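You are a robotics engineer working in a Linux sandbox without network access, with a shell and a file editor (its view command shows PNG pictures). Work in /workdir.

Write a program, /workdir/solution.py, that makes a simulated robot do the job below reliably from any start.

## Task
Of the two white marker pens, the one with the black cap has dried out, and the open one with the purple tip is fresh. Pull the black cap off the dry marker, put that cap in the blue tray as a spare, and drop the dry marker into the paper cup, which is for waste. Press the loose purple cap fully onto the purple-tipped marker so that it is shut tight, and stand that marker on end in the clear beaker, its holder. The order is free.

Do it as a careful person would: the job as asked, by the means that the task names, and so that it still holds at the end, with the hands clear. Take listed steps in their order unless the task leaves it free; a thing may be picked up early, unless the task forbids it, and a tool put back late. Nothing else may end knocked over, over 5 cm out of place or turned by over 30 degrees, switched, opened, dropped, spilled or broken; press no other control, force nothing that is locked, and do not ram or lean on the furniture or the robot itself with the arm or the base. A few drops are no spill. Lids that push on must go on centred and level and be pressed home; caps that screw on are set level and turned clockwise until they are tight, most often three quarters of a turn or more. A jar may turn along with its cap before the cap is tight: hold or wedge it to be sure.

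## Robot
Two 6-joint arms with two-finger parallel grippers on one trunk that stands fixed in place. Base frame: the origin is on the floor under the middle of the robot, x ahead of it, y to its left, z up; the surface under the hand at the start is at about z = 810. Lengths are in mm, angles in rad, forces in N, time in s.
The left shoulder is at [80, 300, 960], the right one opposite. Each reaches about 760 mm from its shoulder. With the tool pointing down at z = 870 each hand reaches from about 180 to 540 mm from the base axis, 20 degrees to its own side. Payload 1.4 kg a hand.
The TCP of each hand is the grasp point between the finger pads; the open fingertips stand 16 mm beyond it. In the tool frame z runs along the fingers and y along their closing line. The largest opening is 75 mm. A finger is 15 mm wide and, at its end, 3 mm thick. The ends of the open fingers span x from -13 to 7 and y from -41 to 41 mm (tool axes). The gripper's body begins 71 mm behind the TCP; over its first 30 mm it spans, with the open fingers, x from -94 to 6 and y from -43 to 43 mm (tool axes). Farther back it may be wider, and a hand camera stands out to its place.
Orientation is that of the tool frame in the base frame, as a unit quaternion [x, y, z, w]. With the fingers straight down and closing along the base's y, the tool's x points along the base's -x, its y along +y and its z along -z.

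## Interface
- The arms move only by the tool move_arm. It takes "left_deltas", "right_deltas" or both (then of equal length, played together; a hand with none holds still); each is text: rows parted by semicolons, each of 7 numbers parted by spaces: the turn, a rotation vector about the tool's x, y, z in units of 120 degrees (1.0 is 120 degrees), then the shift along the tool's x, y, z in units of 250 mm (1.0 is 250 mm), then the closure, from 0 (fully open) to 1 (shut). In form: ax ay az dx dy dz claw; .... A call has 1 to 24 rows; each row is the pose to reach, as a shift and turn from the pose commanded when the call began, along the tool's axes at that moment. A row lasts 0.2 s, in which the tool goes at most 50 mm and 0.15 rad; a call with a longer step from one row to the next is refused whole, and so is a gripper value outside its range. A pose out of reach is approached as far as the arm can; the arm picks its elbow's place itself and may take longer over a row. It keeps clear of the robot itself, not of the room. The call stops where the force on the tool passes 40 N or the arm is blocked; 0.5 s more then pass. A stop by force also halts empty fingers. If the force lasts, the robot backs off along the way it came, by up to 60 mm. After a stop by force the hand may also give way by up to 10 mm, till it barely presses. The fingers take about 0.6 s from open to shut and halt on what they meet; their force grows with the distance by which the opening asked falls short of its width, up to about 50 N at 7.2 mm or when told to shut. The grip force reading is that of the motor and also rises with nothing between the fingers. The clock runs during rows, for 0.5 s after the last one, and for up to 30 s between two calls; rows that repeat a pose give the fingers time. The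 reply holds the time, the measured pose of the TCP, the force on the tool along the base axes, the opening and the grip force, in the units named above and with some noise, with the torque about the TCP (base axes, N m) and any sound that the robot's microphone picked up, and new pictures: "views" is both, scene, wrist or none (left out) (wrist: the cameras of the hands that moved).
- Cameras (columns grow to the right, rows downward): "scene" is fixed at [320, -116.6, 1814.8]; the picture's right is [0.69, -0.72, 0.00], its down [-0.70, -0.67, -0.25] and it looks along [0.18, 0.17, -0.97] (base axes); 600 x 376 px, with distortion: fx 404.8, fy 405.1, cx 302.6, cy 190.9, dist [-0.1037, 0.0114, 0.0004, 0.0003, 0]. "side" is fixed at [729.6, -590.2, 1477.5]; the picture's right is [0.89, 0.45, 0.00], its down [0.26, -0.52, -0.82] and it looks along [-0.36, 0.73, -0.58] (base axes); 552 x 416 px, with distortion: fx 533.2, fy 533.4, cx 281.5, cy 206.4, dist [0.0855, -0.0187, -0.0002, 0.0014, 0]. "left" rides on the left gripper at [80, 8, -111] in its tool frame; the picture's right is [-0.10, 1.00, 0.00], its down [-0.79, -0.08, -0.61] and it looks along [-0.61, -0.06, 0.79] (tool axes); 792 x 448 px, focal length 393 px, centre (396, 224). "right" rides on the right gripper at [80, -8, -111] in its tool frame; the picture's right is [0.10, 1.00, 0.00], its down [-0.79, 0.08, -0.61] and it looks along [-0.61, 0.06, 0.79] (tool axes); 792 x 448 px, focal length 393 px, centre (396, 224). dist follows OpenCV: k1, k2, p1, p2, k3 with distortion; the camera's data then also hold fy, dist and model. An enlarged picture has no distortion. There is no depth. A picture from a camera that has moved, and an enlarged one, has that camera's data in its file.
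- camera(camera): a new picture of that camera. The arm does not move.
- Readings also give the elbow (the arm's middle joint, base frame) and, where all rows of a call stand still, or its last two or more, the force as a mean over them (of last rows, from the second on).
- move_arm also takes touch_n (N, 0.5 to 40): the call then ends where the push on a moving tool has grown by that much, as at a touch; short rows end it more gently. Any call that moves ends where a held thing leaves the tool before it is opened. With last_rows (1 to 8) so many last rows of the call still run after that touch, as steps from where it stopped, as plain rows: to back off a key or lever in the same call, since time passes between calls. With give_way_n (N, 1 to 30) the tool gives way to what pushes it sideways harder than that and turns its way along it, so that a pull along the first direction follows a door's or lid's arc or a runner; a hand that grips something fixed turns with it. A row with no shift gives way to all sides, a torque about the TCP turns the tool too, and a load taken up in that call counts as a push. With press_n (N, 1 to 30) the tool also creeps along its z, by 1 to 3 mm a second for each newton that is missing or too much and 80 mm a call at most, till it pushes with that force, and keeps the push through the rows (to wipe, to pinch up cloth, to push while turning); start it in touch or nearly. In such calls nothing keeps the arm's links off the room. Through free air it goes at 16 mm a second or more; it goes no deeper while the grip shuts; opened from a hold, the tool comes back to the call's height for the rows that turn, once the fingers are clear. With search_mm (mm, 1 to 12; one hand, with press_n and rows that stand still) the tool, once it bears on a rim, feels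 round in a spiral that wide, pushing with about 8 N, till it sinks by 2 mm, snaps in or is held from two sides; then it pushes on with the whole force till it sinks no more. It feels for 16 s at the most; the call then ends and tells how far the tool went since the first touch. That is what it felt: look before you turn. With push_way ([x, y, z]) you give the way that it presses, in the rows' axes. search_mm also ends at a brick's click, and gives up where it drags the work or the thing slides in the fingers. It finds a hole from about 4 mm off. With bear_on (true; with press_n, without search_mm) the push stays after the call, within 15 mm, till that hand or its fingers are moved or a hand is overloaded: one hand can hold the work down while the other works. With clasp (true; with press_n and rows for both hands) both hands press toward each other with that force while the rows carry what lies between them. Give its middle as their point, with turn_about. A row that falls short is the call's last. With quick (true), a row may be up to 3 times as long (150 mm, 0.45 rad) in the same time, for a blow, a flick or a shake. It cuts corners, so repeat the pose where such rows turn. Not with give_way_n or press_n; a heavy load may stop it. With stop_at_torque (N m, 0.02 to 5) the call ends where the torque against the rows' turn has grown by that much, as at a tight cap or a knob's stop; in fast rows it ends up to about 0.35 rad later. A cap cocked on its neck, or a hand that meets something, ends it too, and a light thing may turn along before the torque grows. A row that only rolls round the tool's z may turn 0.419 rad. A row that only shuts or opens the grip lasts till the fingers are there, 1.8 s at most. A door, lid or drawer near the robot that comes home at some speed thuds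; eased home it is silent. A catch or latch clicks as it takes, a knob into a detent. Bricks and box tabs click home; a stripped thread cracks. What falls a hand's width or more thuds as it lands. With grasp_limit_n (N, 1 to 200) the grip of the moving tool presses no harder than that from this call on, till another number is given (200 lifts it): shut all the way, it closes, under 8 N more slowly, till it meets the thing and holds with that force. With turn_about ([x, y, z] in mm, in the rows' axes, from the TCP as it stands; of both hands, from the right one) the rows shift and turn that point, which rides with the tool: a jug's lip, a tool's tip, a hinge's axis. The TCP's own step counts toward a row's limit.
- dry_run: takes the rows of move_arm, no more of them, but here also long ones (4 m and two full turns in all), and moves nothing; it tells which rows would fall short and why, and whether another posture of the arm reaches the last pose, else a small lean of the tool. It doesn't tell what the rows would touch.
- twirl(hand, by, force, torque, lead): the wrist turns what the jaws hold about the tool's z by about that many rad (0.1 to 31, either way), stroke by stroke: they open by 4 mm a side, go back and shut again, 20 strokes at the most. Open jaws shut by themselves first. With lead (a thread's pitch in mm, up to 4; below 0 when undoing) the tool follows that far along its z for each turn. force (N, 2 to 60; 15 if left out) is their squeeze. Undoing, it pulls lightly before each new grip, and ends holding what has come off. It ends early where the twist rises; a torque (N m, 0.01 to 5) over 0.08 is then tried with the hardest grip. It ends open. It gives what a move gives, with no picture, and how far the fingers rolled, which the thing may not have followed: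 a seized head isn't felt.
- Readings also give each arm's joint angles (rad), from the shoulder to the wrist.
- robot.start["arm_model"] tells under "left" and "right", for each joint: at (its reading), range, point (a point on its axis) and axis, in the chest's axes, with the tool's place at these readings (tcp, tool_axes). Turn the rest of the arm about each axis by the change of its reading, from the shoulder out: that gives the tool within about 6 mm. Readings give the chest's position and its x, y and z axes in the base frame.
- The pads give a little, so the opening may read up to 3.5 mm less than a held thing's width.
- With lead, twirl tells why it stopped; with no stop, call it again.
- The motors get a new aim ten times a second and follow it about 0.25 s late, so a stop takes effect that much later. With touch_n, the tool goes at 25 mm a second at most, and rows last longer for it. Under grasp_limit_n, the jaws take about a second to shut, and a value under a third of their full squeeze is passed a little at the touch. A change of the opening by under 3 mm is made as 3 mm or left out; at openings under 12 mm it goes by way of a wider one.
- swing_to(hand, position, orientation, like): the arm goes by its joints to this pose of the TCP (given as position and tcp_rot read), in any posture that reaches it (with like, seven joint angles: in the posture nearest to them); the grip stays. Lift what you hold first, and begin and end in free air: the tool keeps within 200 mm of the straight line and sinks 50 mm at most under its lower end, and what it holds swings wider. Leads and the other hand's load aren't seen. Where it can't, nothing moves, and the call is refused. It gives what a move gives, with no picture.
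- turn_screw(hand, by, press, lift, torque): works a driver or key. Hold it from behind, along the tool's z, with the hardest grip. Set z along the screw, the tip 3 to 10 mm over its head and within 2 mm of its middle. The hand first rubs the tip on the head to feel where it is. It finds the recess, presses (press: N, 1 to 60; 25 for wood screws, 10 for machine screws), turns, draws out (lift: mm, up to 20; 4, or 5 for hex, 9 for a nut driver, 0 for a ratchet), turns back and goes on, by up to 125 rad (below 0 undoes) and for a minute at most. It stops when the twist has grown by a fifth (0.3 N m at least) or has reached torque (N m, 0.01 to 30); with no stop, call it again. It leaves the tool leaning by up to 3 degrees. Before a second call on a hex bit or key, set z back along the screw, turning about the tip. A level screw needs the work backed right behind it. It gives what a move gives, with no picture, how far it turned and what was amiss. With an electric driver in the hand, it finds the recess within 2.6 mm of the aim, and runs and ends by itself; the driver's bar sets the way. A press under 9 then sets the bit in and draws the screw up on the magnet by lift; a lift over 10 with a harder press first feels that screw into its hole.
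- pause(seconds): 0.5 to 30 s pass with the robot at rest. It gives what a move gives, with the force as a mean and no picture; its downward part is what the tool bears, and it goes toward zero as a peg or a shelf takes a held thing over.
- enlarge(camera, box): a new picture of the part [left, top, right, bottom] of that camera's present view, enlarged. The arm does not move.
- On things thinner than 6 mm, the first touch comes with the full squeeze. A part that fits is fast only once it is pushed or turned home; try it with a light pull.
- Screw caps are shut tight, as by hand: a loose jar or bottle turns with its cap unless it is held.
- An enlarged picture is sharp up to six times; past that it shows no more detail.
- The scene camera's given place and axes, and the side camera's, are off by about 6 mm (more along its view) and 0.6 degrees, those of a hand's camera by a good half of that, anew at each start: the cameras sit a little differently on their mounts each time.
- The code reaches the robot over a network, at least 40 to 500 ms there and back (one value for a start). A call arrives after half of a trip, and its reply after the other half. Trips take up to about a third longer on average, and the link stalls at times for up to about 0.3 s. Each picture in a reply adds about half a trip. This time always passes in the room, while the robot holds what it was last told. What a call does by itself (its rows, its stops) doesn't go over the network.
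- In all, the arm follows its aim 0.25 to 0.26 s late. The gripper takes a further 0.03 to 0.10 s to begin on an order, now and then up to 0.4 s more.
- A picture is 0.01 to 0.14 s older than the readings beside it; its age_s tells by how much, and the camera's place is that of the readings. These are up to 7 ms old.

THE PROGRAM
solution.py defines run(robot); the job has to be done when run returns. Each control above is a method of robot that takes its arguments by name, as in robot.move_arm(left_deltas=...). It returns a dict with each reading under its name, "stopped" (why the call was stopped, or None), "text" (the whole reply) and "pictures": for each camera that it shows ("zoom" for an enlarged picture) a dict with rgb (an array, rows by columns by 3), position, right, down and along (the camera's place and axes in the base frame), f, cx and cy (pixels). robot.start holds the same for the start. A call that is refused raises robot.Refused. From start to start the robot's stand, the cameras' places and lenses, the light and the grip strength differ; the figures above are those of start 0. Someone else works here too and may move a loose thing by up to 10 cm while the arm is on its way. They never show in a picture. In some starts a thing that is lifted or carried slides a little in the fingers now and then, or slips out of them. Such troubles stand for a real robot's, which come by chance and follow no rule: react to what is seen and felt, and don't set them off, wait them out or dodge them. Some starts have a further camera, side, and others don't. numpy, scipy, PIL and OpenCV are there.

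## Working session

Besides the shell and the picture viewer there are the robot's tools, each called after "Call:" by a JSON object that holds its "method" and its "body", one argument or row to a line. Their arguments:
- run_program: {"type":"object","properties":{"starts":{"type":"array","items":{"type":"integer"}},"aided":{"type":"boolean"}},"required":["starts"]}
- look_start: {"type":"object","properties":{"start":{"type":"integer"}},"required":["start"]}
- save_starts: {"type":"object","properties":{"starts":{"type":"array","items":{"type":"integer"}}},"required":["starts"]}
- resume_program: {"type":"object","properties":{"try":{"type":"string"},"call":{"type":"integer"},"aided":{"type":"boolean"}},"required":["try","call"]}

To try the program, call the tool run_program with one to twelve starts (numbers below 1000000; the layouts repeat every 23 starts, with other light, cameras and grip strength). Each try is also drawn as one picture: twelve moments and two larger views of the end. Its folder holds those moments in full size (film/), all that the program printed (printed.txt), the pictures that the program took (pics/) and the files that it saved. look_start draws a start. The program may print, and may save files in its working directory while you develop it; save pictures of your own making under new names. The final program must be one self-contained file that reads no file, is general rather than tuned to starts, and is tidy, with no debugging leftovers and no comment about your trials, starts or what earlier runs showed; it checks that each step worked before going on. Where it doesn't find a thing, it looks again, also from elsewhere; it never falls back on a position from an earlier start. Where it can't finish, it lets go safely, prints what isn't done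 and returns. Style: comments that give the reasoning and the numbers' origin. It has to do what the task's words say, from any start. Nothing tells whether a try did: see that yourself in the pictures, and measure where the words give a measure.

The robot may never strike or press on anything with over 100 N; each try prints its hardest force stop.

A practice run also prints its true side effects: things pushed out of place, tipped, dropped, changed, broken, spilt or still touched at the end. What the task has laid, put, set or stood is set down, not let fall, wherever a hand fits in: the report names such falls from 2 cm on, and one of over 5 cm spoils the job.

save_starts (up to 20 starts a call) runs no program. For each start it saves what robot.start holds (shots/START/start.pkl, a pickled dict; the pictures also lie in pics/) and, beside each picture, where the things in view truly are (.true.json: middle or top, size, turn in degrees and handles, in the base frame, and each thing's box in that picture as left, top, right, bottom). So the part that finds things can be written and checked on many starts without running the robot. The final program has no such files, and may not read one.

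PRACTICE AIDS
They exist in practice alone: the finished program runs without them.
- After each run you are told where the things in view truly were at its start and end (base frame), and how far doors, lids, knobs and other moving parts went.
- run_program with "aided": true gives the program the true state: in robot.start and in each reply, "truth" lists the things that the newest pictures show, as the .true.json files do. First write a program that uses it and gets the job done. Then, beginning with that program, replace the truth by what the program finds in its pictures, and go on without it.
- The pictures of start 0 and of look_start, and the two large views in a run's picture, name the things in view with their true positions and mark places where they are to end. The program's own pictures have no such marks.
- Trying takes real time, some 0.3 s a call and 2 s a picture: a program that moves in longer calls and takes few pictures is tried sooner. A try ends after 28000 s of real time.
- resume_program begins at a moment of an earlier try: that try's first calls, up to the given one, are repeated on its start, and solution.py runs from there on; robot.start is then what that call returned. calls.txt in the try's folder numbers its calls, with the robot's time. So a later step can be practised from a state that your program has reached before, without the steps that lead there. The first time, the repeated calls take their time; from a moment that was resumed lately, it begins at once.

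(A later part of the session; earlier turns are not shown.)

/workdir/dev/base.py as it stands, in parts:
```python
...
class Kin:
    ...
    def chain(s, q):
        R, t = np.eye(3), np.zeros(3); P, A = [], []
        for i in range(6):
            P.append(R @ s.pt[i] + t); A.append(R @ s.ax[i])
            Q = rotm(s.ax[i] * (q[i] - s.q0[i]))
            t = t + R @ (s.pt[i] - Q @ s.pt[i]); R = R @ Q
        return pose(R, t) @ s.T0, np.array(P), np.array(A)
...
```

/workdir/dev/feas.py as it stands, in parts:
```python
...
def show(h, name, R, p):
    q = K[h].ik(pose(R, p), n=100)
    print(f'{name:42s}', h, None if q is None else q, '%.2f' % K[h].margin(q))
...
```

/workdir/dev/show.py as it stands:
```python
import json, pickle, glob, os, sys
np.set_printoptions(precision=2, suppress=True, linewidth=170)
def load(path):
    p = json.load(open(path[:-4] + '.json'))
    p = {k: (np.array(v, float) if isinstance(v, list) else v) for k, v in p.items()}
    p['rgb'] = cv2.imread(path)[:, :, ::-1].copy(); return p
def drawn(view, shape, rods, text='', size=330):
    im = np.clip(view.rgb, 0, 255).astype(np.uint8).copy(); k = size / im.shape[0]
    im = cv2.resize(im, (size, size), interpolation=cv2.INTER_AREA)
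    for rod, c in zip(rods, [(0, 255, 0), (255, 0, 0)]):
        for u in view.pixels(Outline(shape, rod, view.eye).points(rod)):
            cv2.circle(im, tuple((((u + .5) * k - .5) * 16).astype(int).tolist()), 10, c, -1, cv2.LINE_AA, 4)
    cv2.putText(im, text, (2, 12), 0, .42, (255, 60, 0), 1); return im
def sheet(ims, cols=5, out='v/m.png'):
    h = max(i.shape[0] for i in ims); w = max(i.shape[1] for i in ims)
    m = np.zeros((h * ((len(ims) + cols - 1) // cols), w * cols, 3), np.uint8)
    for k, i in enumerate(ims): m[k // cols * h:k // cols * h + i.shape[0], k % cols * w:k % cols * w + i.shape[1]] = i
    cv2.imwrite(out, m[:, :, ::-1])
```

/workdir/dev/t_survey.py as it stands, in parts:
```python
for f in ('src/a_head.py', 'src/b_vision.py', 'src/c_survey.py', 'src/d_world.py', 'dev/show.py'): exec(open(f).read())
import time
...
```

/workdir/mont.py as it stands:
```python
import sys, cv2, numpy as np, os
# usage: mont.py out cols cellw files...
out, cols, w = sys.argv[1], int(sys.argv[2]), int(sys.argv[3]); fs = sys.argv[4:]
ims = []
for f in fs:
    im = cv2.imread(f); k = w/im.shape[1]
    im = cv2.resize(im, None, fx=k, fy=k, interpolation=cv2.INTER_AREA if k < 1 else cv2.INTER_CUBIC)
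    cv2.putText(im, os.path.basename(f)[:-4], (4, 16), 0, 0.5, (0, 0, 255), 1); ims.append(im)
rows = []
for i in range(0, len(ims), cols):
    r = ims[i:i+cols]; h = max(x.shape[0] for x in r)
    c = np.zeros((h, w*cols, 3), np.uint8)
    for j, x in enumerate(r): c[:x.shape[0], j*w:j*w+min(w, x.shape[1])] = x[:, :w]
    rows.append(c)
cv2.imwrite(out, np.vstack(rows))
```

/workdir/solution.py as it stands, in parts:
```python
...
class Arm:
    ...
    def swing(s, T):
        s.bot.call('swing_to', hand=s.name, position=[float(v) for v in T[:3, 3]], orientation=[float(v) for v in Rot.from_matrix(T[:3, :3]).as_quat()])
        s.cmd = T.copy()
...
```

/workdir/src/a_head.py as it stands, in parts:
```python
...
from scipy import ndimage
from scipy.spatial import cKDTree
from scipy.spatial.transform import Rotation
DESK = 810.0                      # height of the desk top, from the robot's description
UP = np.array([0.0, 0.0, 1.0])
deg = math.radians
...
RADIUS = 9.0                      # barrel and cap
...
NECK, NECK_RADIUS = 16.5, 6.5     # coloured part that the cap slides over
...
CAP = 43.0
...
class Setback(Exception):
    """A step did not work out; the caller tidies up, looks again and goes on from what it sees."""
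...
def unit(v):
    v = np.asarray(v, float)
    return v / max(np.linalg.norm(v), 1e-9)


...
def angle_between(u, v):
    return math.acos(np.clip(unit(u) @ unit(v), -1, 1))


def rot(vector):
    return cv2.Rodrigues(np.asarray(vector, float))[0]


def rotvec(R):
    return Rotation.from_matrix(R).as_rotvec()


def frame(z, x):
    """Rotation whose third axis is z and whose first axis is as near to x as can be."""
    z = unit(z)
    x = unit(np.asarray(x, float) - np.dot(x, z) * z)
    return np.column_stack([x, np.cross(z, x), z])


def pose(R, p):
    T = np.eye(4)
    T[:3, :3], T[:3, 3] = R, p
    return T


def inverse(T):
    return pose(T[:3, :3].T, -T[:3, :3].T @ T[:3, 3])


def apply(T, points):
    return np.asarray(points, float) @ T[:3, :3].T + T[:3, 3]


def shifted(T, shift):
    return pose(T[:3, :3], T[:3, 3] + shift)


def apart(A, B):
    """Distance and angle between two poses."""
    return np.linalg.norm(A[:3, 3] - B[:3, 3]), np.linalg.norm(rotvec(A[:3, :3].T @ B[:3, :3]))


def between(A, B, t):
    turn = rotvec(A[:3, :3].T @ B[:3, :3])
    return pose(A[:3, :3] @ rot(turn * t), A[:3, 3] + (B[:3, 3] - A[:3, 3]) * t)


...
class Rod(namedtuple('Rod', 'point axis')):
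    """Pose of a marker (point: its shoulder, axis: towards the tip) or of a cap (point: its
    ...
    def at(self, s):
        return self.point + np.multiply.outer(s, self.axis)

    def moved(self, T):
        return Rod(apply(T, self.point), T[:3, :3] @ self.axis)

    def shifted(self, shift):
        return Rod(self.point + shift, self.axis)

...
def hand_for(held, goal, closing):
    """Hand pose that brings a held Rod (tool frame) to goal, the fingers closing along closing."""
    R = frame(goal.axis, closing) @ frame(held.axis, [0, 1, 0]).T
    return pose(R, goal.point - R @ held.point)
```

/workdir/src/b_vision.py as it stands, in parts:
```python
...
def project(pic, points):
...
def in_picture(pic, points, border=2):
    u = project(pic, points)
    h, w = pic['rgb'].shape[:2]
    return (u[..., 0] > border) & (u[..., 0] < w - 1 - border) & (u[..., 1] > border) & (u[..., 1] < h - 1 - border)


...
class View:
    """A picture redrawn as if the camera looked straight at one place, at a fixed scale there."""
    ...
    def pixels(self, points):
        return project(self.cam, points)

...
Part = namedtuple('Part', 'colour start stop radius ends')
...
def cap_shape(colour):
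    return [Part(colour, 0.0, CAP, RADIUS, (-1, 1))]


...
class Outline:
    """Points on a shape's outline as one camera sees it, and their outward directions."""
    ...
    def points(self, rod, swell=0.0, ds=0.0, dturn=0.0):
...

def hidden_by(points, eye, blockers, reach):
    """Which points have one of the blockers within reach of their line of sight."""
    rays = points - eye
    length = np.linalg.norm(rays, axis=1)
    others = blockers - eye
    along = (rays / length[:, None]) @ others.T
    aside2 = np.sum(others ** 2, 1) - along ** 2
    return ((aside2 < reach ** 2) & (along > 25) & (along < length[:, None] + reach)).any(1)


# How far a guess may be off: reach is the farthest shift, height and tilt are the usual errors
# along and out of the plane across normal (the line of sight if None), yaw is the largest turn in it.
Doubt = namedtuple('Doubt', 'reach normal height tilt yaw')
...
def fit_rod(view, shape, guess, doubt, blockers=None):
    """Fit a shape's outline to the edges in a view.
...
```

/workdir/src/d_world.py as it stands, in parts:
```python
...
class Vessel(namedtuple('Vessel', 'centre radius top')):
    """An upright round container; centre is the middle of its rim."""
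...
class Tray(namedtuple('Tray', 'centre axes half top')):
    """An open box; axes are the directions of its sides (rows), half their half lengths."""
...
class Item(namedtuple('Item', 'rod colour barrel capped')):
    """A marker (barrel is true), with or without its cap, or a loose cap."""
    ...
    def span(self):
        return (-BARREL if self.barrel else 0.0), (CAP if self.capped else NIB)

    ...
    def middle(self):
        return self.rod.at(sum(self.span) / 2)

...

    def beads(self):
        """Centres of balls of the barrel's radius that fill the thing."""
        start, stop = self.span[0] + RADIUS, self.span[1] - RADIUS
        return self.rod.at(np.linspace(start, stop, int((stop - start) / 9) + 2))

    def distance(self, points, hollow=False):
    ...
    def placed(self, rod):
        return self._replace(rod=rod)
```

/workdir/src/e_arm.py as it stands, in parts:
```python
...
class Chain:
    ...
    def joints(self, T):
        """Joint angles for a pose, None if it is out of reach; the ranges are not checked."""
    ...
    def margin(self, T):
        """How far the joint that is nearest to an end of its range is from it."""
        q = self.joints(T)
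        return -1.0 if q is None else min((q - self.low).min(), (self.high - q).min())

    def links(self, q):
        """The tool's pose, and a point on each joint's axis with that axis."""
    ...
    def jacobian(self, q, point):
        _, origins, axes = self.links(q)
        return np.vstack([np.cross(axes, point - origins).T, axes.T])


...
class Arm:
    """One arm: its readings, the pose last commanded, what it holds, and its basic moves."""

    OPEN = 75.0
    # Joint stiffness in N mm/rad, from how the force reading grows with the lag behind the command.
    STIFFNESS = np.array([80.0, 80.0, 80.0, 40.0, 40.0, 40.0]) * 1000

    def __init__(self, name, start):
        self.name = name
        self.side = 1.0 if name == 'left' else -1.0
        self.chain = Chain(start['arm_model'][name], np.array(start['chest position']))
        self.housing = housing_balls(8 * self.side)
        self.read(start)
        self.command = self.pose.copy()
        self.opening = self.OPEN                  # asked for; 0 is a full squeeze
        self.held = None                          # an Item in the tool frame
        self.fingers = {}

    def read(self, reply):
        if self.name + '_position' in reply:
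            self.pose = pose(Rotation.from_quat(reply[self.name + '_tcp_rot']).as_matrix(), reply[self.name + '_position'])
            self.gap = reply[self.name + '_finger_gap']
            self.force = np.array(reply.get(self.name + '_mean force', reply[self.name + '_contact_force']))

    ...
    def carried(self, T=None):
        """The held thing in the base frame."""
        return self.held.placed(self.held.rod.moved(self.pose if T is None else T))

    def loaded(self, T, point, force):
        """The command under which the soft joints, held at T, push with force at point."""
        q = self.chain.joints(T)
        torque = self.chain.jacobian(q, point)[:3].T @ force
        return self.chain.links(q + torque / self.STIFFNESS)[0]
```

View /workdir/v/m.png

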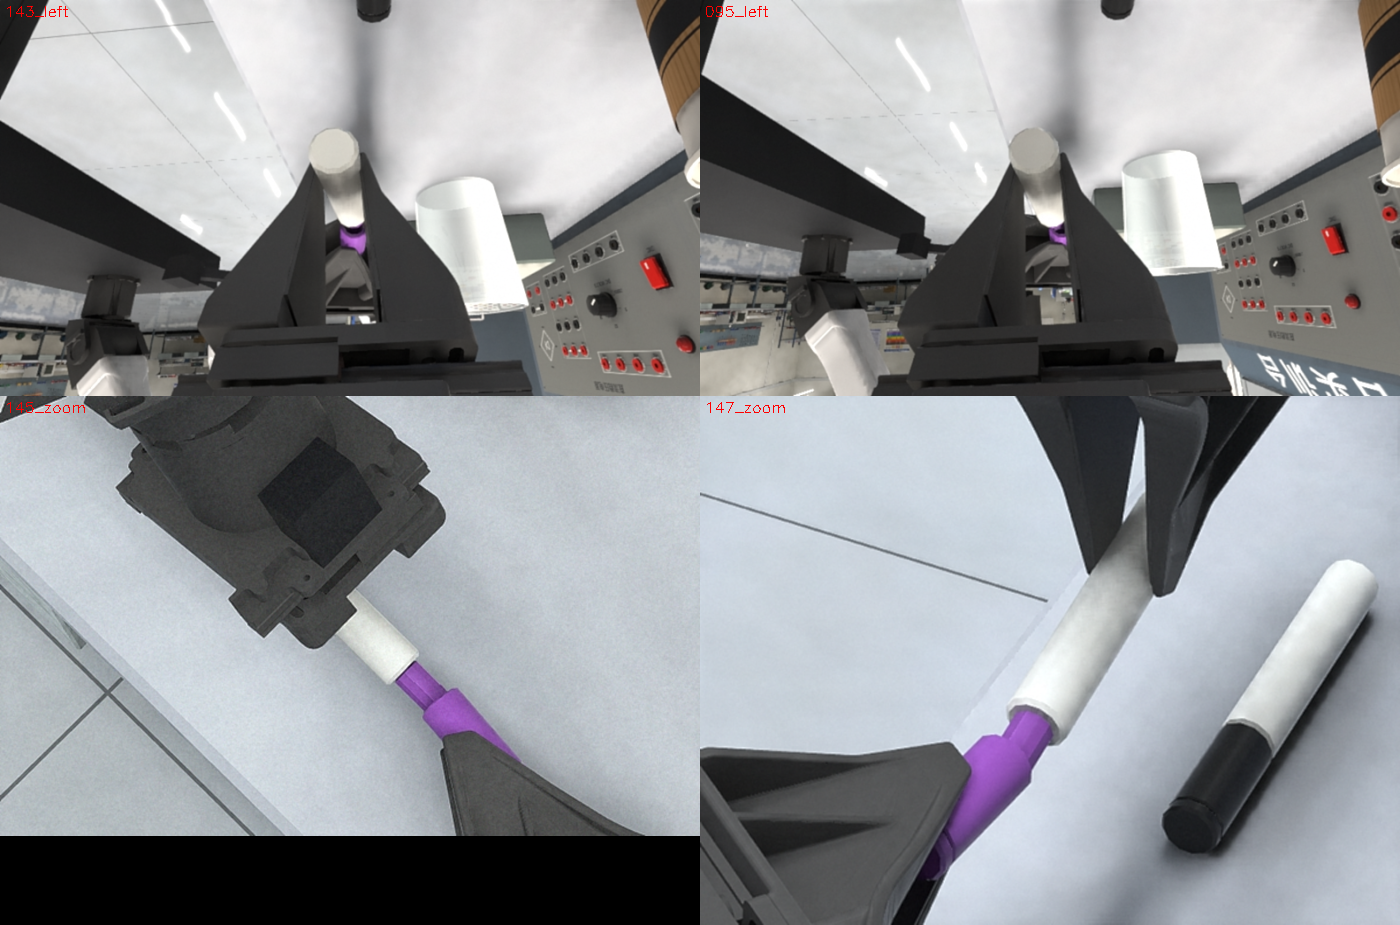

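```bash
cd /workdir; cat > dev/t_stiff.py <<'E'
for f in ('src/a_head.py', 'src/d_world.py', 'src/e_arm.py', 'dev/show.py'): exec(open(f).read())
import re
st = pickle.load(open('shots/0/start.pkl','rb'))
L = pickle.load(open('runs/009_start0/log.pkl','rb'))
ac = rot([0,0,deg(-2)]) @ [0,-1,0]
for h, sg in (('left',1),('right',-1)):
    arm = Arm(h, st); rows=[]; k=0
    T0 = L[19]['T'][h]
    for l in L[20:]:
        if l['name']!='move_arm': continue
        k += 1 if l['n']<54 else -1
        g = lambda key: np.array(eval(re.search(h+'_'+key+r': (\[.*?\])', l['text']).group(1)))
        F, M = g('mean force'), g('wrist_torque')
        q = arm.chain.joints(l['T'][h]); qc = arm.chain.joints(shifted(T0, sg*5*k*ac))
        tau = arm.chain.jacobian(q, l['T'][h][:3,3]).T @ np.r_[F, M*1000] / 1000
        rows.append(np.r_[q-qc, tau]); print(h, k, (q-qc)*1000, tau)
    rows=np.array(rows)
    print('K', [round(np.polyfit(rows[:,j], rows[:,6+j],1)[0],1) for j in range(6)])
E
python dev/t_stiff.py
```

```text
left 1 [ 7.28  0.39 -1.08  7.96  1.32 11.26] [-0.27  0.72  2.05  1.55  0.   -0.26]
left 2 [13.79 -3.64  4.2   9.34 19.57  8.45] [ 0.72  0.18  1.29  1.12  0.26 -0.15]
left 3 [20.91 -4.31  3.36 18.02 36.87  9.13] [ 1.05  0.67  2.19  1.7   0.46 -0.18]
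left 4 [28.23 -4.47  2.23 25.59 57.03 11.66] [ 1.35  0.44  2.13  1.78  0.56 -0.17]
left 5 [37.02 -8.62 11.85 30.02 71.47 16.09] [ 2.19  0.34  1.96  1.73  0.83 -0.22]
left 6 [42.59 -8.12 12.03 35.55 94.58 14.27] [ 2.42  0.77  2.71  2.23  0.99 -0.28]
left 7 [ 48.72  -8.81  11.13  40.   116.19  12.02] [ 3.37  0.44  2.27  2.    1.28 -0.24]
left 8 [ 54.44  -7.74   8.33  50.26 137.52  12.32] [ 3.69  0.41  2.5   2.3   1.41 -0.3 ]
left 9 [ 60.6   -8.99  12.45  54.6  155.98  10.98] [ 4.2   0.64  2.93  2.55  1.73 -0.34]
left 10 [ 60.08 -10.37   8.79  59.17 169.14   2.13] [ 4.26  0.37  2.66  2.44  1.7  -0.3 ]
left 11 [ 68.83  -5.68  -0.91  77.59 176.45   9.42] [ 5.25  0.04  2.25  2.25  1.74 -0.23]
left 10 [ 59.27  -0.77  -8.09  71.04 180.5   -0.77] [ 5.09 -1.41 -0.84 -0.01  1.65  0.08]
K [np.float64(87.3), np.float64(-68.1), np.float64(112.9), np.float64(3.3), np.float64(9.7), np.float64(-13.4)]
right 1 [-9.24 -0.23  4.95 -4.66  6.51 -0.11] [-0.36 -0.46  0.3  -0.24  0.28  0.04]
right 2 [-15.09  -2.14  12.26  -2.1   -1.05   0.28] [-0.79 -0.54  0.38 -0.25  0.23  0.09]
right 3 [-21.17  -3.89  19.52  -0.34  -9.75  -0.05] [-1.34 -0.06  0.8  -0.06  0.12  0.03]
right 4 [-26.21  -5.5   23.38   7.73 -17.73   1.52] [-1.79 -0.02  1.05 -0.02  0.07  0.05]
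right 5 [-33.27  -0.71  23.03  12.16 -13.42  -0.09] [-1.95 -0.46  1.06 -0.21  0.14  0.14]
right 6 [-38.38   0.31  25.64  15.84 -18.98   1.39] [-2.25 -0.36  1.24 -0.19  0.11  0.11]
right 7 [-45.02   2.13  24.34  23.23 -22.7   -0.54] [-2.75 -0.13  1.59 -0.08  0.02  0.09]
right 8 [-48.17   1.36  27.99  30.71 -31.35  -5.7 ] [-3.52  0.01  1.49 -0.08 -0.27 -0.03]
right 9 [-49.95   6.08  32.32  32.75 -42.19  -8.15] [-3.53 -0.18  1.73 -0.18 -0.1  -0.01]
right 10 [-55.67   4.69  32.87  39.22 -49.91  -7.65] [-3.38 -0.27  2.01 -0.17 -0.01  0.08]
right 11 [-65.16   8.13  32.02  35.96 -41.79  -8.46] [-4.38 -0.16  2.05 -0.22 -0.16  0.03]
right 10 [-53.62  10.94  22.3   42.85 -53.33  -8.43] [-4.14  0.92  1.66  0.37 -0.63  0.02]
K [np.float64(73.2), np.float64(41.3), np.float64(64.3), np.float64(4.0), np.float64(10.6), np.float64(6.4)]
```

```bash
cd /workdir; python - <<'E'
import json,glob,cv2,pickle,numpy as np
for f in ['runs/010_start0/pics/145_zoom','runs/009_start0/pics/117_zoom','runs/008_start0/pics/100_zoom','runs/008_start0/pics/098_zoom']:
    print(cv2.imread(f+'.png').shape, json.load(open(f+'.json')))
st=pickle.load(open('shots/0/start.pkl','rb'))
print(st.keys()); print({k:v for k,v in st['pictures']['scene'].items() if k!='rgb'}); print(st['arm_model']['left'])
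E
```

```text
(377, 600, 3) {'position': [320.0, -116.6, 1814.8], 'right': [0.694, -0.72, 0.0], 'down': [-0.6971, -0.6719, -0.2503], 'along': [0.1802, 0.1737, -0.9682], 'f': 2082.8, 'cx': 360.0, 'cy': 112.7, 'age_s': 0.102}
(448, 792, 3) {'position': [294.8, -96.2, 912.9], 'right': [-0.0812, 0.0531, 0.9952], 'down': [0.3828, -0.9203, 0.0804], 'along': [0.9202, 0.3874, 0.0543], 'f': 606.6, 'cx': 397.5, 'cy': 346.0, 'age_s': 0.036}
(448, 792, 3) {'position': [295.1, -96.1, 912.9], 'right': [-0.0811, 0.0531, 0.9953], 'down': [0.3826, -0.9204, 0.0803], 'along': [0.9204, 0.3873, 0.0543], 'f': 1172.8, 'cx': 384.1, 'cy': 609.3, 'age_s': 0.023}
(377, 600, 3) {'position': [320.0, -116.6, 1814.8], 'right': [0.694, -0.72, 0.0], 'down': [-0.6971, -0.6719, -0.2503], 'along': [0.1802, 0.1737, -0.9682], 'f': 2492.7, 'cx': 337.5, 'cy': 24.1, 'age_s': 0.053}
dict_keys(['stopped', 'text', 'clock', 'left_position', 'left_tcp_rot', 'left_contact_force', 'left_wrist_torque', 'left_finger_gap', 'left_gripper_force', 'left_joint angles', 'left_elbow', 'right_position', 'right_tcp_rot', 'right_contact_force', 'right_wrist_torque', 'right_finger_gap', 'right_gripper_force', 'right_joint angles', 'right_elbow', 'chest position', 'chest axes', 'pictures', 'arm_model'])
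{'position': array([ 320. , -116.6, 1814.8]), 'right': array([ 0.694, -0.72 ,  0.   ]), 'down': array([-0.6971, -0.6719, -0.2503]), 'along': array([ 0.1802,  0.1737, -0.9682]), 'f': 404.8, 'cx': 302.6, 'cy': 190.9, 'fy': 405.1, 'dist': array([-0.1037,  0.0114,  0.0004,  0.0003,  0.    ]), 'model': 'radial', 'age_s': 0.071}
{'at': [-0.00157, 0.46722, 0.0, 1.62769, 1.0465, 1.56626, -0.00436], 'range': [[-2.58309, 3.01942], [-1.53589, 2.05949], [0.0, 0.0], [0.03491, 3.05433], [-1.53589, 1.53589], [0.03491, 3.10669], [-2.05949, 2.05949]], 'point': [[60.0, 300.0, -40.9], [80.0, 300.0, 0.0], [80.0, 300.0, 0.0], [198.9, 300.2, 235.7], [441.1, 300.6, 165.0], [480.6, 300.7, 91.0], [441.1, 300.5, 55.7]], 'axis': [[0.0, 0.0, -1.0], [-0.0016, 1.0, 0.0], [0.0, 0.0, 0.0], [-0.0016, 1.0, 0.0], [-0.0016, 1.0, 0.0], [1.0, 0.0016, 0.0002], [-0.0002, 0.0046, 1.0]], 'slides': [False, False, False, False, False, False, False], 'tcp': [397.1, 300.0, -75.3], 'tool_axes': [[-1.0, 0.0027, -0.0002], [0.0027, 1.0, -0.0046], [0.0002, -0.0046, -1.0]]}
```

```bash
cd /workdir; python - <<'E'
import re
s=open('src/e_arm.py').read()
s=s.replace("np.array([80.0, 80.0, 80.0, 40.0, 40.0, 40.0]) * 1000","np.array([80.0, 80.0, 80.0, 10.0, 10.0, 10.0]) * 1000")
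s=s.replace('''        self.held = None                          # an Item in the tool frame
''','''        self.held = None                          # an Item in the tool frame
        self.camera = {key: value for key, value in start['pictures'][name].items()}
        self.camera_at = inverse(self.pose)       # with the camera's data, this gives its mount
''')
s=s[:s.index("    def loaded(self")]+'''    def eye(self, T=None):
        """The hand camera's data with the hand at T."""
        M = (self.pose if T is None else T) @ self.camera_at
        turned = {key: M[:3, :3] @ self.camera[key] for key in ('right', 'down', 'along')}
        return {**self.camera, **turned, 'position': apply(M, self.camera['position'])}

    def strained(self, q, point, force):
        """The joint aims under which the soft joints, staying at q, push with force at point."""
        return q + self.chain.jacobian(q, point)[:3].T @ force / self.STIFFNESS


'''
s=s.replace('''        q = self.joints(T)
        return -1.0 if q is None else min((q - self.low).min(), (self.high - q).min())
''','''        return self.slack(self.joints(T))

    def slack(self, q):
        return -1.0 if q is None else min((q - self.low).min(), (self.high - q).min())

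    def tool_at(self, q):
        return self.links(q)[0]
''')
s=s.replace("self.camera = {key: value for key, value in start['pictures'][name].items()}","self.camera = start['pictures'][name]")
open('src/e_arm.py','w').write(s)

s=open('src/b_vision.py').read()
a=s.index('def hidden_by'); b=s.index('# How far a guess')
s=s[:a]+'''def hidden_by(points, eye, balls, slack):
    """Which points have one of the balls (centres, radii) within slack of their line of sight."""
    centres, radii = balls
    rays = points - eye
    length = np.linalg.norm(rays, axis=1)
    others = centres - eye
    along = (rays / length[:, None]) @ others.T
    aside2 = np.sum(others ** 2, 1) - along ** 2
    return ((aside2 < (radii + slack) ** 2) & (along > 35) & (along < length[:, None])).any(1)


'''+s[b:]
open('src/b_vision.py','w').write(s)
E
cat >> src/d_world.py <<'E'
class World:
    """What is known to stand on the desk, by name."""

    def __init__(self):
        self.things = {}
        self.back = np.inf                        # the desk is known to be free up to this x

    def clearance(self, balls, skip=(), hollow=None, desk=True):
        centres, radii = balls
        # The robot's own beam ends about 150 mm ahead of its middle.
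        gaps = [self.back - centres[:, 0], np.hypot(np.maximum(centres[:, 0] - 150, 0), np.maximum(centres[:, 2] - 900, 0))]
        if desk:
            gaps.append(centres[:, 2] - DESK)
        gaps += [thing.distance(centres, name == hollow) for name, thing in self.things.items() if name not in skip]
        return float((np.min(gaps, 0) - radii).min())


def joined(*sets):
    return np.vstack([centres for centres, _ in sets]), np.concatenate([radii for _, radii in sets])


def separation(one, other):
    """Least distance between two sets of balls."""
    return float((cdist(one[0], other[0]) - one[1][:, None] - other[1]).min())


E
sed -i 's/from scipy.spatial import cKDTree/from scipy.spatial.distance import cdist/' src/a_head.py
python - <<'E'
s=open('/workdir/src/d_world.py').read()
s=s.replace('''    def beads(self):
        """Centres of balls of the barrel's radius that fill the thing."""
        start, stop = self.span[0] + RADIUS, self.span[1] - RADIUS
        return self.rod.at(np.linspace(start, stop, int((stop - start) / 9) + 2))
''','''    def balls(self):
        """Centres and radii of balls that fill the thing."""
        start, stop = self.span[0] + RADIUS, self.span[1] - RADIUS
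        centres = self.rod.at(np.linspace(start, stop, int((stop - start) / 9) + 2))
        return centres, np.full(len(centres), RADIUS)
''')
open('/workdir/src/d_world.py','w').write(s)
E
cat > src/f_body.py <<'E'
# ---------------------------------------------------------------- moving and looking

class Body:
    """The robot's controls in terms of poses, with routes that keep clear of the world."""

    ROOM = 25.0                                   # kept while travelling: camera error plus the arm's lag

    def __init__(self, robot, world):
        self.robot, self.world = robot, world
        self.left, self.right = self.arms = Arm('left', robot.start), Arm('right', robot.start)
        self.overhead = robot.start['pictures']['scene']
        self.random = np.random.default_rng(0)
        self.text = ''

    def other(self, arm):
        return self.right if arm is self.left else self.left

    def call(self, control, **arguments):
        try:
            reply = getattr(self.robot, control)(**arguments)
        except self.robot.Refused as refusal:
            raise Setback(f'{control} was refused: {refusal}') from refusal
        for arm in self.arms:
            arm.read(reply)
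        self.text = reply['text']
        return reply

    def picture(self, camera):
        return self.call('camera', camera=camera)['pictures'][camera]

    def camera_data(self, camera):
        return self.overhead if camera == 'scene' else getattr(self, camera).eye()

    def close_up(self, camera, centre, size):
        """An enlarged picture of a square of the given size round a place, as a View."""
        data = self.camera_data(camera)
        if not in_picture(data, centre):
            raise Setback(f'the {camera} camera does not see the place')
        height, width = data['rgb'].shape[:2]
        right, down, _ = frame(centre - data['position'], data['right']).T
        u = project(data, [centre + (a * right + b * down) * size / 2 for a in (-1, 1) for b in (-1, 1)])
        half = max(np.ptp(u[:, 0]) / width, np.ptp(u[:, 1]) / height, 1 / 6) * np.array([width, height]) / 2
        low, high = np.maximum(u.mean(0) - half, 0), np.minimum(u.mean(0) + half, [width, height])
        pic = self.call('enlarge', camera=camera, box=[int(v) for v in (*low, *high)])['pictures']['zoom']
        return View(pic, centre, size)

    def play(self, paths):
        """Lead one arm or both through equally long lists of poses."""
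        for first in range(0, len(next(iter(paths.values()))), 24):
            parts = {arm: path[first:first + 24] for arm, path in paths.items()}
            reply = self.call('move_arm', **{arm.name + '_deltas': arm.rows(part) for arm, part in parts.items()})
            trouble = reply['stopped'] or ('out of reach' in reply['text'] and 'a pose was out of reach')
            for arm, part in parts.items():
                arm.command = arm.pose.copy() if trouble else part[-1]
            if trouble:
                raise Setback(f'a move ended early: {trouble}')

    def glide(self, goals, step=25.0, rest=0):
        """Move the commands of one arm or both in straight lines, by step at most in each row."""
        sizes = [apart(arm.command, goal) for arm, goal in goals.items()]
        count = int(max(max(distance / step, 250 * angle / step) for distance, angle in sizes)) + 1
        self.play({arm: [between(arm.command, goal, min((k + 1) / count, 1)) for k in range(count + rest)]
                   for arm, goal in goals.items()})

    def shift(self, arm, shift, step=25.0):
        self.glide({arm: shifted(arm.command, shift)}, step)

    def corrected(self, arm, goal, gain=1.0):
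        """The command changed by the way from the measured pose to goal, so that it keeps its lead."""
        turn = rot(gain * rotvec(goal[:3, :3] @ arm.pose[:3, :3].T))
        return pose(turn @ arm.command[:3, :3], arm.command[:3, 3] + gain * (goal[:3, 3] - arm.pose[:3, 3]))

    def settle(self, goals, tolerance=1.5):
        """Take up sag and friction until the readings show the goals; only for hands that touch nothing."""
        for _ in range(6):
            off = {arm: self.corrected(arm, goal, 0.7) for arm, goal in goals.items()
                   if np.hypot(*np.multiply(apart(arm.pose, goal), (1, 50))) > tolerance}
            if not off:
                return
            if any(apart(command, goals[arm])[0] > 30 for arm, command in off.items()):
                raise Setback('a hand is held back by something')
            self.glide(off, rest=1)

    def reach(self, goals, step=15.0, tolerance=1.5):
        """A short straight move to where the readings show the goals."""
        self.glide({arm: self.corrected(arm, goal) for arm, goal in goals.items()}, step)
        self.settle(goals, tolerance)

    def grip(self, arm, opening):
        arm.opening = opening
        self.play({arm: [arm.command] * 3})

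    def solid(self, arm, T=None):
        """Balls that cover an arm and what it holds."""
        T = arm.pose if T is None else T
        balls = arm.balls(T, max(arm.gap, arm.opening))
        return joined(balls, arm.carried(T).balls()) if arm.held else balls

    def route(self, arm, goal):
        """Poses that lead to goal by straight stretches in joint space, round whatever is in the way."""
        chain, partner = arm.chain, self.solid(self.other(arm))
        start, end = chain.joints(arm.command), chain.joints(goal)
        if start is None or end is None:
            raise Setback(f'the {arm.name} arm is overstretched')

        def room(T):
            balls = self.solid(arm, T)
            return min(self.world.clearance(balls), separation(balls, partner))

        def length(a, b):
            # Rows stay well under their limits of 50 mm and 0.15 rad.
            distance, angle = apart(chain.tool_at(a), chain.tool_at(b))
            return max(distance / 28, angle / 0.09, np.abs(a - b).max() / 0.06)

        def stretch(a, b):
            return [chain.tool_at(q) for q in np.linspace(a, b, int(length(a, b)) + 2)[1:]]

        # Near its ends a route need not be roomier than they are.
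        ends = [(T, room(T) - 2) for T in (arm.command, goal)]

        def free(T):
            return room(T) >= min(self.ROOM, *(least + 0.15 * apart(T, near)[0] for near, least in ends))

        tries = [[start, end]]
        for spread in np.linspace(0.05, 0.5, 400):
            shares = np.sort(self.random.uniform(0, 1, self.random.integers(1, 3)))
            vias = [start + t * (end - start) + self.random.normal(0, spread, 6) - [0, spread / 2, 0, 0, 0, 0] for t in shares]
            if all(chain.slack(q) > 0.05 for q in vias):
                tries.append([start, *vias, end])
        for corners in sorted(tries, key=lambda c: sum(np.abs(a - b).sum() for a, b in zip(c, c[1:]))):
            if all(free(chain.tool_at(q)) for q in corners[1:-1]):
                stretches = [stretch(a, b) for a, b in zip(corners, corners[1:])]
                if all(free(T) for poses in stretches for T in poses):
                    return [T for poses in stretches for T in poses + poses[-1:]]
        raise Setback(f'no free way for the {arm.name} arm')

    def travel(self, arm, goal, tolerance=3.0):
        self.play({arm: self.route(arm, goal)})
        self.settle({arm: goal}, tolerance)


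E
cat > src/h_couple.py <<'E'
# ---------------------------------------------------------------- a marker in one hand, its cap in the other

FORCE = 32.0                      # the most that is asked: push fits take up to about 25 N, calls stop at 40 N


def plan_meeting(body, pen_arm, pen, cap_arm, cap, middle, sense):
    """Hand poses (marker, cap) that hold both on one line, where they can push (sense 1) or pull (-1).

    Wanted are room in the joints even under load, room for the hands to spring back, a free sight
    from above, and a hand camera that sees the joint from a second direction.
    """
    above = body.overhead['position']
    rolls = np.linspace(0, 2 * np.pi, 24, endpoint=False)
    found = []

    def options(arm, held, line, outward, watch):
        e1, e2, _ = frame(line.axis, UP).T
        for roll in rolls:
            T = hand_for(held.rod, line, math.cos(roll) * e1 + math.sin(roll) * e2)
            q = arm.chain.joints(T)
            if arm.chain.slack(q) < 0.12:
                continue
            strained = arm.strained(q, line.point, -sense * FORCE * outward)
            away = arm.chain.joints(shifted(T, 45 * outward))
            slack = min(map(arm.chain.slack, (q, strained, away)))
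            if slack < 0.08:
                continue
            balls = arm.balls(T, 2 * RADIUS)
            swept = [arm.balls(arm.chain.tool_at(k), 2 * RADIUS) for k in ([away] if sense > 0 else [away, strained])]
            room = body.world.clearance(joined(balls, held.placed(line).balls(), *swept))
            if room > 20:
                yield T, balls, slack, room, hidden_by(watch, above, balls, 10).mean()

    for _ in range(160):
        point = middle + body.random.uniform([-30, -70, 70], [50, 70, 200])
        axis = rot(body.random.uniform([-0.35, 0, -0.7], [0.35, 0, 0.7])) @ [0, -pen_arm.side, 0]
        line = Rod(point, axis)
        watch = line.at(np.array([-45, -30, -15, 0, 8]))
        if not in_picture(body.overhead, watch, 25).all():
            continue
        pens = list(options(pen_arm, pen, line, -axis, watch))
        caps = list(options(cap_arm, cap, line, axis, watch)) if pens else []
        for one, other in itertools.product(pens, caps):
            sights = [np.cross(axis, eye - point) for eye in (above, cap_arm.eye(other[0])['position'])]
            stereo = abs(math.sin(angle_between(*sights)))
            score = (min(one[2], other[2], 0.3) / 0.3 + min(one[3], other[3], 45) / 45 + 2 * min(stereo, 0.9)
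                     - 4 * (one[4] + other[4]) - abs(axis[2]) * 0.5 - (point[2] - DESK) / 400)
            found.append((score, one[:2], other[:2]))
    for score, (pen_pose, pen_balls), (cap_pose, cap_balls) in sorted(found, key=lambda f: -f[0]):
        if separation(pen_balls, cap_balls) > 18:
            return pen_pose, cap_pose
    raise Setback('the hands have no place to meet')


class Coupling:
    """Two hands that hold a marker and its cap on one line."""

    def __init__(self, body, pen_arm, cap_arm):
        self.body, self.pen, self.cap = body, pen_arm, cap_arm
        self.errors = {}                          # by camera: where it shows the cap, less where that is thought to be

    def rods(self):
        return self.pen.carried().rod, self.cap.carried().rod

    def misfit(self):
        """Gap from shoulder to mouth, and how the neck's end and the marker's axis are off sideways."""
        pen, cap = self.rods()
        aside = pen.at(NECK) - cap.point
        return ((cap.point - pen.point) @ cap.axis, aside - (aside @ cap.axis) * cap.axis,
                pen.axis - (pen.axis @ cap.axis) * cap.axis)

    def measure(self):
        """Find from two cameras how the marker lies relative to the cap.

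        Each camera sees both from the same wrong place, so its own error drops out of the difference.
        """
        pen, cap = self.rods()
        colour, gap = self.cap.held.colour, self.misfit()[0]
        blockers = joined(*(arm.balls(arm.pose) for arm in self.body.arms))
        front = [Part('white', -40, 0, RADIUS, (1,) if gap > 4 else ())]
        if gap > 6:
            front.append(Part(colour, 0, min(NECK - 1, gap - 2), NECK_RADIUS, (-1,)))
        else:
            front.append(Part(colour, 0, 3, RADIUS, (-1,)))
        rows, shifts, normals, turns, leans = [], [], [], [], []
        for camera in (self.cap.name, 'scene'):
            known = camera in self.errors
            error = self.errors.get(camera, np.zeros(3))
            view = self.body.close_up(camera, (pen.at(-35) + cap.at(CAP)) / 2 + error, gap + (105 if known else 135))
            seen_cap = fit_rod(view, cap_shape(colour), cap.shifted(error), Doubt(8 if known else 25, None, 1, 0.02, 0.11),
                               (blockers[0] + error, blockers[1]))
            error = seen_cap.rod.point - cap.point
            seen_pen = fit_rod(view, front, pen.shifted(error), Doubt(8 if known else 22, None, 1, 0.02, 0.11),
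                               (blockers[0] + error, blockers[1]))
            DEBUG(camera, view, (cap_shape(colour), seen_cap), (front, seen_pen))
            if min(seen_cap.quality, seen_pen.quality) < 0.4:
                raise Setback(f'the {camera} camera does not show marker and cap clearly')
            self.errors[camera] = error
            sight = unit(seen_cap.rod.point - view.eye)
            normal = unit(np.cross(sight, cap.axis))
            between_them = seen_pen.rod.at(NECK) - seen_cap.rod.point
            for direction in (normal, 0.5 * np.cross(normal, sight)):       # ends are seen less exactly than sides
                rows.append(direction)
                shifts.append(direction @ between_them)
            normals.append(normal)
            turns.append(normal @ (seen_pen.rod.axis - seen_cap.rod.axis))
            leans.append(normal @ (seen_cap.rod.axis - cap.axis))
        offset = np.linalg.lstsq(rows, shifts, rcond=None)[0]
        turn, lean = np.linalg.lstsq(normals, np.transpose([turns, leans]), rcond=None)[0].T
        cap = Rod(cap.point + self.errors[self.cap.name], unit(cap.axis + lean))
        self.errors = {camera: error - self.errors[self.cap.name] for camera, error in self.errors.items()}
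        axis = unit(cap.axis + turn)
        for arm, rod in ((self.cap, cap), (self.pen, Rod(cap.point + offset - NECK * axis, axis))):
            arm.held = arm.held.placed(rod.moved(inverse(arm.pose)))

    def pen_pose(self, gap, aside=0.0, tilt=0.0):
        """The pose of the marker's hand for a given misfit."""
        cap = self.rods()[1]
        axis = unit(cap.axis + tilt)
        return hand_for(self.pen.held.rod, Rod(cap.at(NECK - gap) + aside - NECK * axis, axis), self.pen.pose[:3, 1])


E
cat > dev/dbg.py <<'E'
import pickle
np.set_printoptions(precision=2, suppress=True, linewidth=170)
SHOTS = []
def DEBUG(label, view, *fits):
    size = 400; im = np.clip(view.rgb, 0, 255).astype(np.uint8); k = size / im.shape[0]
    im = cv2.resize(im, (size, size), interpolation=cv2.INTER_AREA)
    for (shape, fit), c in zip(fits, [(0, 255, 0), (255, 0, 0), (0, 160, 255)]):
        for u in view.pixels(Outline(shape, fit.rod, view.eye).points(fit.rod)):
            cv2.circle(im, tuple((((u + .5) * k - .5) * 16).astype(int).tolist()), 10, c, -1, cv2.LINE_AA, 4)
    cv2.putText(im, '%d %s ' % (len(SHOTS), label) + ' '.join('%.2f' % f.quality for _, f in fits), (2, 14), 0, .5, (255, 60, 0), 1)
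    cv2.imwrite('fit%03d.png' % len(SHOTS), im[:, :, ::-1]); SHOTS.append(label)
def true_world(dx=0, dy=0):
    w = World(); o = np.array([dx, dy, 0.]); A = np.array
    w.things = {'cup': Vessel(A([620, 110, 922.]) + o, 45, 922), 'beaker': Vessel(A([560, -170, 940.]) + o, 51, 940),
                'tray': Tray(A([550, 430, 880.]) + o, np.eye(3)[:2], A([90, 130.]), 880), 'module': Tray(A([590, -390, 910.]) + o, np.eye(3)[:2], A([105, 145.]), 910),
                'black marker': Item(Rod(A([470, 129.5, 819]) + o, A([0, -1., 0])), 'black', True, True)}
    w.back = 700 + dx
    return w
E
cat > dev/exp8.py <<'E'
def run(robot):
    w = true_world(); b = Body(robot, w); L, R = b.arms
    for a in b.arms:
        a.opening = 0
        b.call('swing_to', hand=a.name, position=a.pose[:3, 3].tolist(), orientation=Rotation.from_matrix(a.pose[:3, :3]).as_quat().tolist())
    R.held = Item(Rod(np.array([8.24, 0, 33.41]), -unit([.5, 0, .87])), 'purple', False, True)
    L.held = Item(Rod(np.array([-45.47, 0, 52.47]), unit([-.78, 0, .62])), 'purple', True, False)
    b.shift(R, [0, -50, 0])
    A, B = plan_meeting(b, L, L.held, R, R.held, np.array([450, 30, DESK]), 1)
    line = L.carried(A).rod; print(line, L.chain.joints(A), R.chain.joints(B))
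    b.travel(R, shifted(B, 30 * line.axis)); b.travel(L, shifted(A, -25 * line.axis))
    c = Coupling(b, L, R)
    for gap in (36, 22, 19):
        c.measure(); print(c.misfit())
        b.reach({L: c.pen_pose(gap)}, 8, .7)
    c.measure(); print(c.misfit())
    for a in b.arms: print(a.name, repr(a.held.rod), repr(a.command))
    print(c.errors)
E
cat > mk.sh <<'E'
cat src/[a-h]_*.py dev/dbg.py "$@" > solution.py
E
sh mk.sh dev/exp8.py
```

```text
(no output)
```

Call:
{"method": "resume_program", "body": {
  "try": "runs/007_start0",
  "call": 78,
  "aided": true
}}

```text
start 0: the program crashed; ended at 92 s after 0 calls; force stops 0; side effects: board marker is still touched; board marker/cap is still touched; picture: runs/011_start0/film.png
truly, at the start (base frame, mm): marker middle [470.0, 161.0, 819.0], turned 0.0 degrees; paper cup middle [620.0, 110.0, 866.0], turned 0.0 degrees; marker middle [500.0, -89.0, 819.0], turned 0.0 degrees; beaker middle [560.0, -170.0, 875.0], turned 0.0 degrees; parts tray middle [550.0, 430.0, 845.0], turned 90.0 degrees; experiment module middle [590.0, -390.0, 860.0], turned 0.0 degrees; marker cap middle [470.0, 108.0, 819.0], turned 0.0 degrees; marker cap middle [460.0, 70.0, 831.0], turned 0.0 degrees; first desk left drawer middle [542.0, 370.0, 691.0], slid to 0.0 (shut 0.0, open 320.0); first desk right drawer middle [542.0, -230.0, 691.0], slid to 0.0 (shut 0.0, open 320.0); first power console voltage knob middle [751.0, 330.0, 925.0], turned to -0.0 degrees (shut 0.0, open 228.0); first power console direct voltage knob middle [751.0, -280.0, 930.0], turned to 0.0 degrees (shut 0.0, open 240.0); first power console direct current switch middle [755.0, -180.0, 910.0], turned to -7.0 degrees (shut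 -7.0, open 7.0); first power console start button middle [755.0, 522.0, 890.0], slid to -0.0 (shut 0.0, open 3.0)
truly, at the end (base frame, mm): marker middle [470.0, 161.0, 819.0], turned 0.0 degrees; paper cup middle [620.0, 110.0, 866.0], turned 0.0 degrees; marker middle [428.0, 71.0, 921.0], turned 3.0 degrees; beaker middle [560.0, -170.0, 875.0], turned 0.0 degrees; marker cap middle [434.0, -31.0, 918.0], turned -2.0 degrees; marker cap middle [470.0, 108.0, 819.0], turned 0.0 degrees; first desk right drawer middle [542.0, -230.0, 691.0], slid to 0.0 (shut 0.0, open 320.0); parts tray middle [550.0, 430.0, 845.0], turned 90.0 degrees; first power console direct current switch middle [755.0, -180.0, 910.0], turned to -7.0 degrees (shut -7.0, open 7.0); first desk left drawer middle [542.0, 370.0, 691.0], slid to 0.0 (shut 0.0, open 320.0); first power console voltage knob middle [751.0, 330.0, 925.0], turned to -0.0 degrees (shut 0.0, open 228.0); experiment module middle [590.0, -390.0, 860.0], turned 0.0 degrees; first power console direct voltage knob middle [751.0, -280.0, 930.0], turned to 0.0 degrees (shut 0.0, open 240.0)
truly, parts that move: first desk left drawer slides from 0 (shut) to 320 (open) mm: 0 at the start, 0 to 0 on the way, 0 at the end; first desk right drawer slides from 0 (shut) to 320 (open) mm: 0 at the start, 0 to 0 on the way, 0 at the end; first power console voltage knob turns from 0 (shut) to 228 (open) degrees: -0 at the start, -0 to -0 on the way, -0 at the end; first power console direct voltage knob turns from 0 (shut) to 240 (open) degrees: 0 at the start, 0 to 0 on the way, 0 at the end; first power console direct current switch turns from -7 (shut) to 7 (open) degrees: -7 at the start, -7 to -7 on the way, -7 at the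 end; first power console start button slides from 0 (shut) to 3 (open) mm: -0 at the start, -0 to -0 on the way, -0 at the end
Traceback (most recent call last):
  File "solution.py", line 1030, in run
    w = true_world(); b = Body(robot, w); L, R = b.arms
                          ~~~~^^^^^^^^^^
  File "solution.py", line 757, in __init__
    self.left, self.right = self.arms = Arm('left', robot.start), Arm('right', robot.start)
                                        ~~~^^^^^^^^^^^^^^^^^^^^^
  File "solution.py", line 696, in __init__
    self.camera = start['pictures'][name]
                  ~~~~~~~~~~~~~~~~~^^^^^^
KeyError: 'left'
```

```bash
cd /workdir; cat >> dev/dbg.py <<'E'
def prepare(robot):
    pics = robot.start.setdefault('pictures', {})
    for c in ('scene', 'left', 'right'):
        if c not in pics: pics[c] = robot.camera(camera=c)['pictures'][c]
E
sed -i 's/^    w = true_world(); b/    prepare(robot); w = true_world(); b/' dev/exp8.py; sh mk.sh dev/exp8.py
```

```text
(no output)
```

Call:
{"method": "resume_program", "body": {
  "try": "runs/007_start0",
  "call": 78,
  "aided": true
}}

```text
start 0: the program ran to its end; ended at 126 s after 37 calls; force stops 0; side effects: board marker is still touched; board marker/cap is still touched; picture: runs/012_start0/film.png
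truly, at the start (base frame, mm): marker middle [470.0, 161.0, 819.0], turned 0.0 degrees; paper cup middle [620.0, 110.0, 866.0], turned 0.0 degrees; marker middle [500.0, -89.0, 819.0], turned 0.0 degrees; beaker middle [560.0, -170.0, 875.0], turned 0.0 degrees; parts tray middle [550.0, 430.0, 845.0], turned 90.0 degrees; experiment module middle [590.0, -390.0, 860.0], turned 0.0 degrees; marker cap middle [470.0, 108.0, 819.0], turned 0.0 degrees; marker cap middle [460.0, 70.0, 831.0], turned 0.0 degrees; first desk left drawer middle [542.0, 370.0, 691.0], slid to 0.0 (shut 0.0, open 320.0); first desk right drawer middle [542.0, -230.0, 691.0], slid to 0.0 (shut 0.0, open 320.0); first power console voltage knob middle [751.0, 330.0, 925.0], turned to -0.0 degrees (shut 0.0, open 228.0); first power console direct voltage knob middle [751.0, -280.0, 930.0], turned to 0.0 degrees (shut 0.0, open 240.0); first power console direct current switch middle [755.0, -180.0, 910.0], turned to -7.0 degrees (shut -7.0, open 7.0); first power console start button middle [755.0, 522.0, 890.0], slid to -0.0 (shut 0.0, open 3.0)
truly, at the end (base frame, mm): marker middle [470.0, 161.0, 819.0], turned 0.0 degrees; paper cup middle [620.0, 110.0, 866.0], turned 0.0 degrees; marker middle [440.0, 111.0, 985.0], turned 23.0 degrees; beaker middle [560.0, -170.0, 875.0], turned 0.0 degrees; marker cap middle [450.0, 41.0, 982.0], turned 5.0 degrees; marker cap middle [470.0, 108.0, 819.0], turned 0.0 degrees; parts tray middle [550.0, 430.0, 845.0], turned 90.0 degrees; first power console voltage knob middle [751.0, 330.0, 925.0], turned to -0.0 degrees (shut 0.0, open 228.0); first power console direct current switch middle [755.0, -180.0, 910.0], turned to -7.0 degrees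 (shut -7.0, open 7.0); first desk left drawer middle [542.0, 370.0, 691.0], slid to 0.0 (shut 0.0, open 320.0); first desk right drawer middle [542.0, -230.0, 691.0], slid to 0.0 (shut 0.0, open 320.0); first power console direct voltage knob middle [751.0, -280.0, 930.0], turned to 0.0 degrees (shut 0.0, open 240.0); first resistance box tens knob middle [790.0, 121.0, 1265.0], turned to 0.0 degrees (shut 0.0, open 270.0); first resistance box hundreds knob middle [790.0, 196.0, 1265.0], turned to 270.0 degrees (shut 0.0, open 270.0)
truly, parts that move: first desk left drawer slides from 0 (shut) to 320 (open) mm: 0 at the start, 0 to 0 on the way, 0 at the end; first desk right drawer slides from 0 (shut) to 320 (open) mm: 0 at the start, 0 to 0 on the way, 0 at the end; first power console voltage knob turns from 0 (shut) to 228 (open) degrees: -0 at the start, -0 to -0 on the way, -0 at the end; first power console direct voltage knob turns from 0 (shut) to 240 (open) degrees: 0 at the start, 0 to 0 on the way, 0 at the end; first power console direct current switch turns from -7 (shut) to 7 (open) degrees: -7 at the start, -7 to -7 on the way, -7 at the end; first power console start button slides from 0 (shut) to 3 (open) mm: -0 at the start, -0 to -0 on the way, -0 at the end; first resistance box hundreds knob turns from 0 (shut) to 270 (open) degrees: 270 at the start, 270 to 270 on the way, 270 at the end; first contactor module stop button slides from 0 (shut) to 3 (open) mm: -0 at the start, -0 to -0 on the way, -0 at the end
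Rod(point=array([434.64,  94.82, 984.12]), axis=array([ 0.14, -0.99,  0.01])) [-0.19  0.27  1.5   1.11 -0.64  1.15] [ 0.5   0.57  2.12 -1.1   0.7   1.55]
(np.float64(59.74216067032701), array([-5.99, -0.73,  2.31]), array([0.07, 0.01, 0.02]))
(np.float64(34.26405639217125), array([ 1.01,  0.29, -1.33]), array([-0.06, -0.02,  0.07]))
(np.float64(20.868654710823726), array([-1.82, -0.41,  1.86]), array([0.03, 0.  , 0.  ]))
(np.float64(18.05898993077445), array([-0.59, -0.04, -0.91]), array([-0.02, -0.  , -0.02]))
left Rod(point=array([-50.55,  -3.99,  51.97]), axis=array([-0.78,  0.02,  0.63])) array([[  -0.08,    1.  ,    0.06,  437.66],
       [   0.82,    0.1 ,   -0.56,  148.49],
       [  -0.57,    0.01,   -0.82, 1000.21],
       [   0.  ,    0.  ,    0.  ,    1.  ]])
right Rod(point=array([ 5.09, -1.9 , 28.31]), axis=array([-0.5 , -0.07, -0.86])) array([[ -0.93,  -0.01,   0.37, 436.49],
       [  0.37,   0.  ,   0.93,  33.21],
       [ -0.01,   1.  ,  -0.  , 992.  ],
       [  0.  ,   0.  ,   0.  ,   1.  ]])
{'right': array([0., 0., 0.]), 'scene': array([-1.08, -5.74,  1.61])}
```

```bash
cd /workdir; python mont.py v/m.png 4 400 runs/012_start0/fit*.png
```

```text
(no output)
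```

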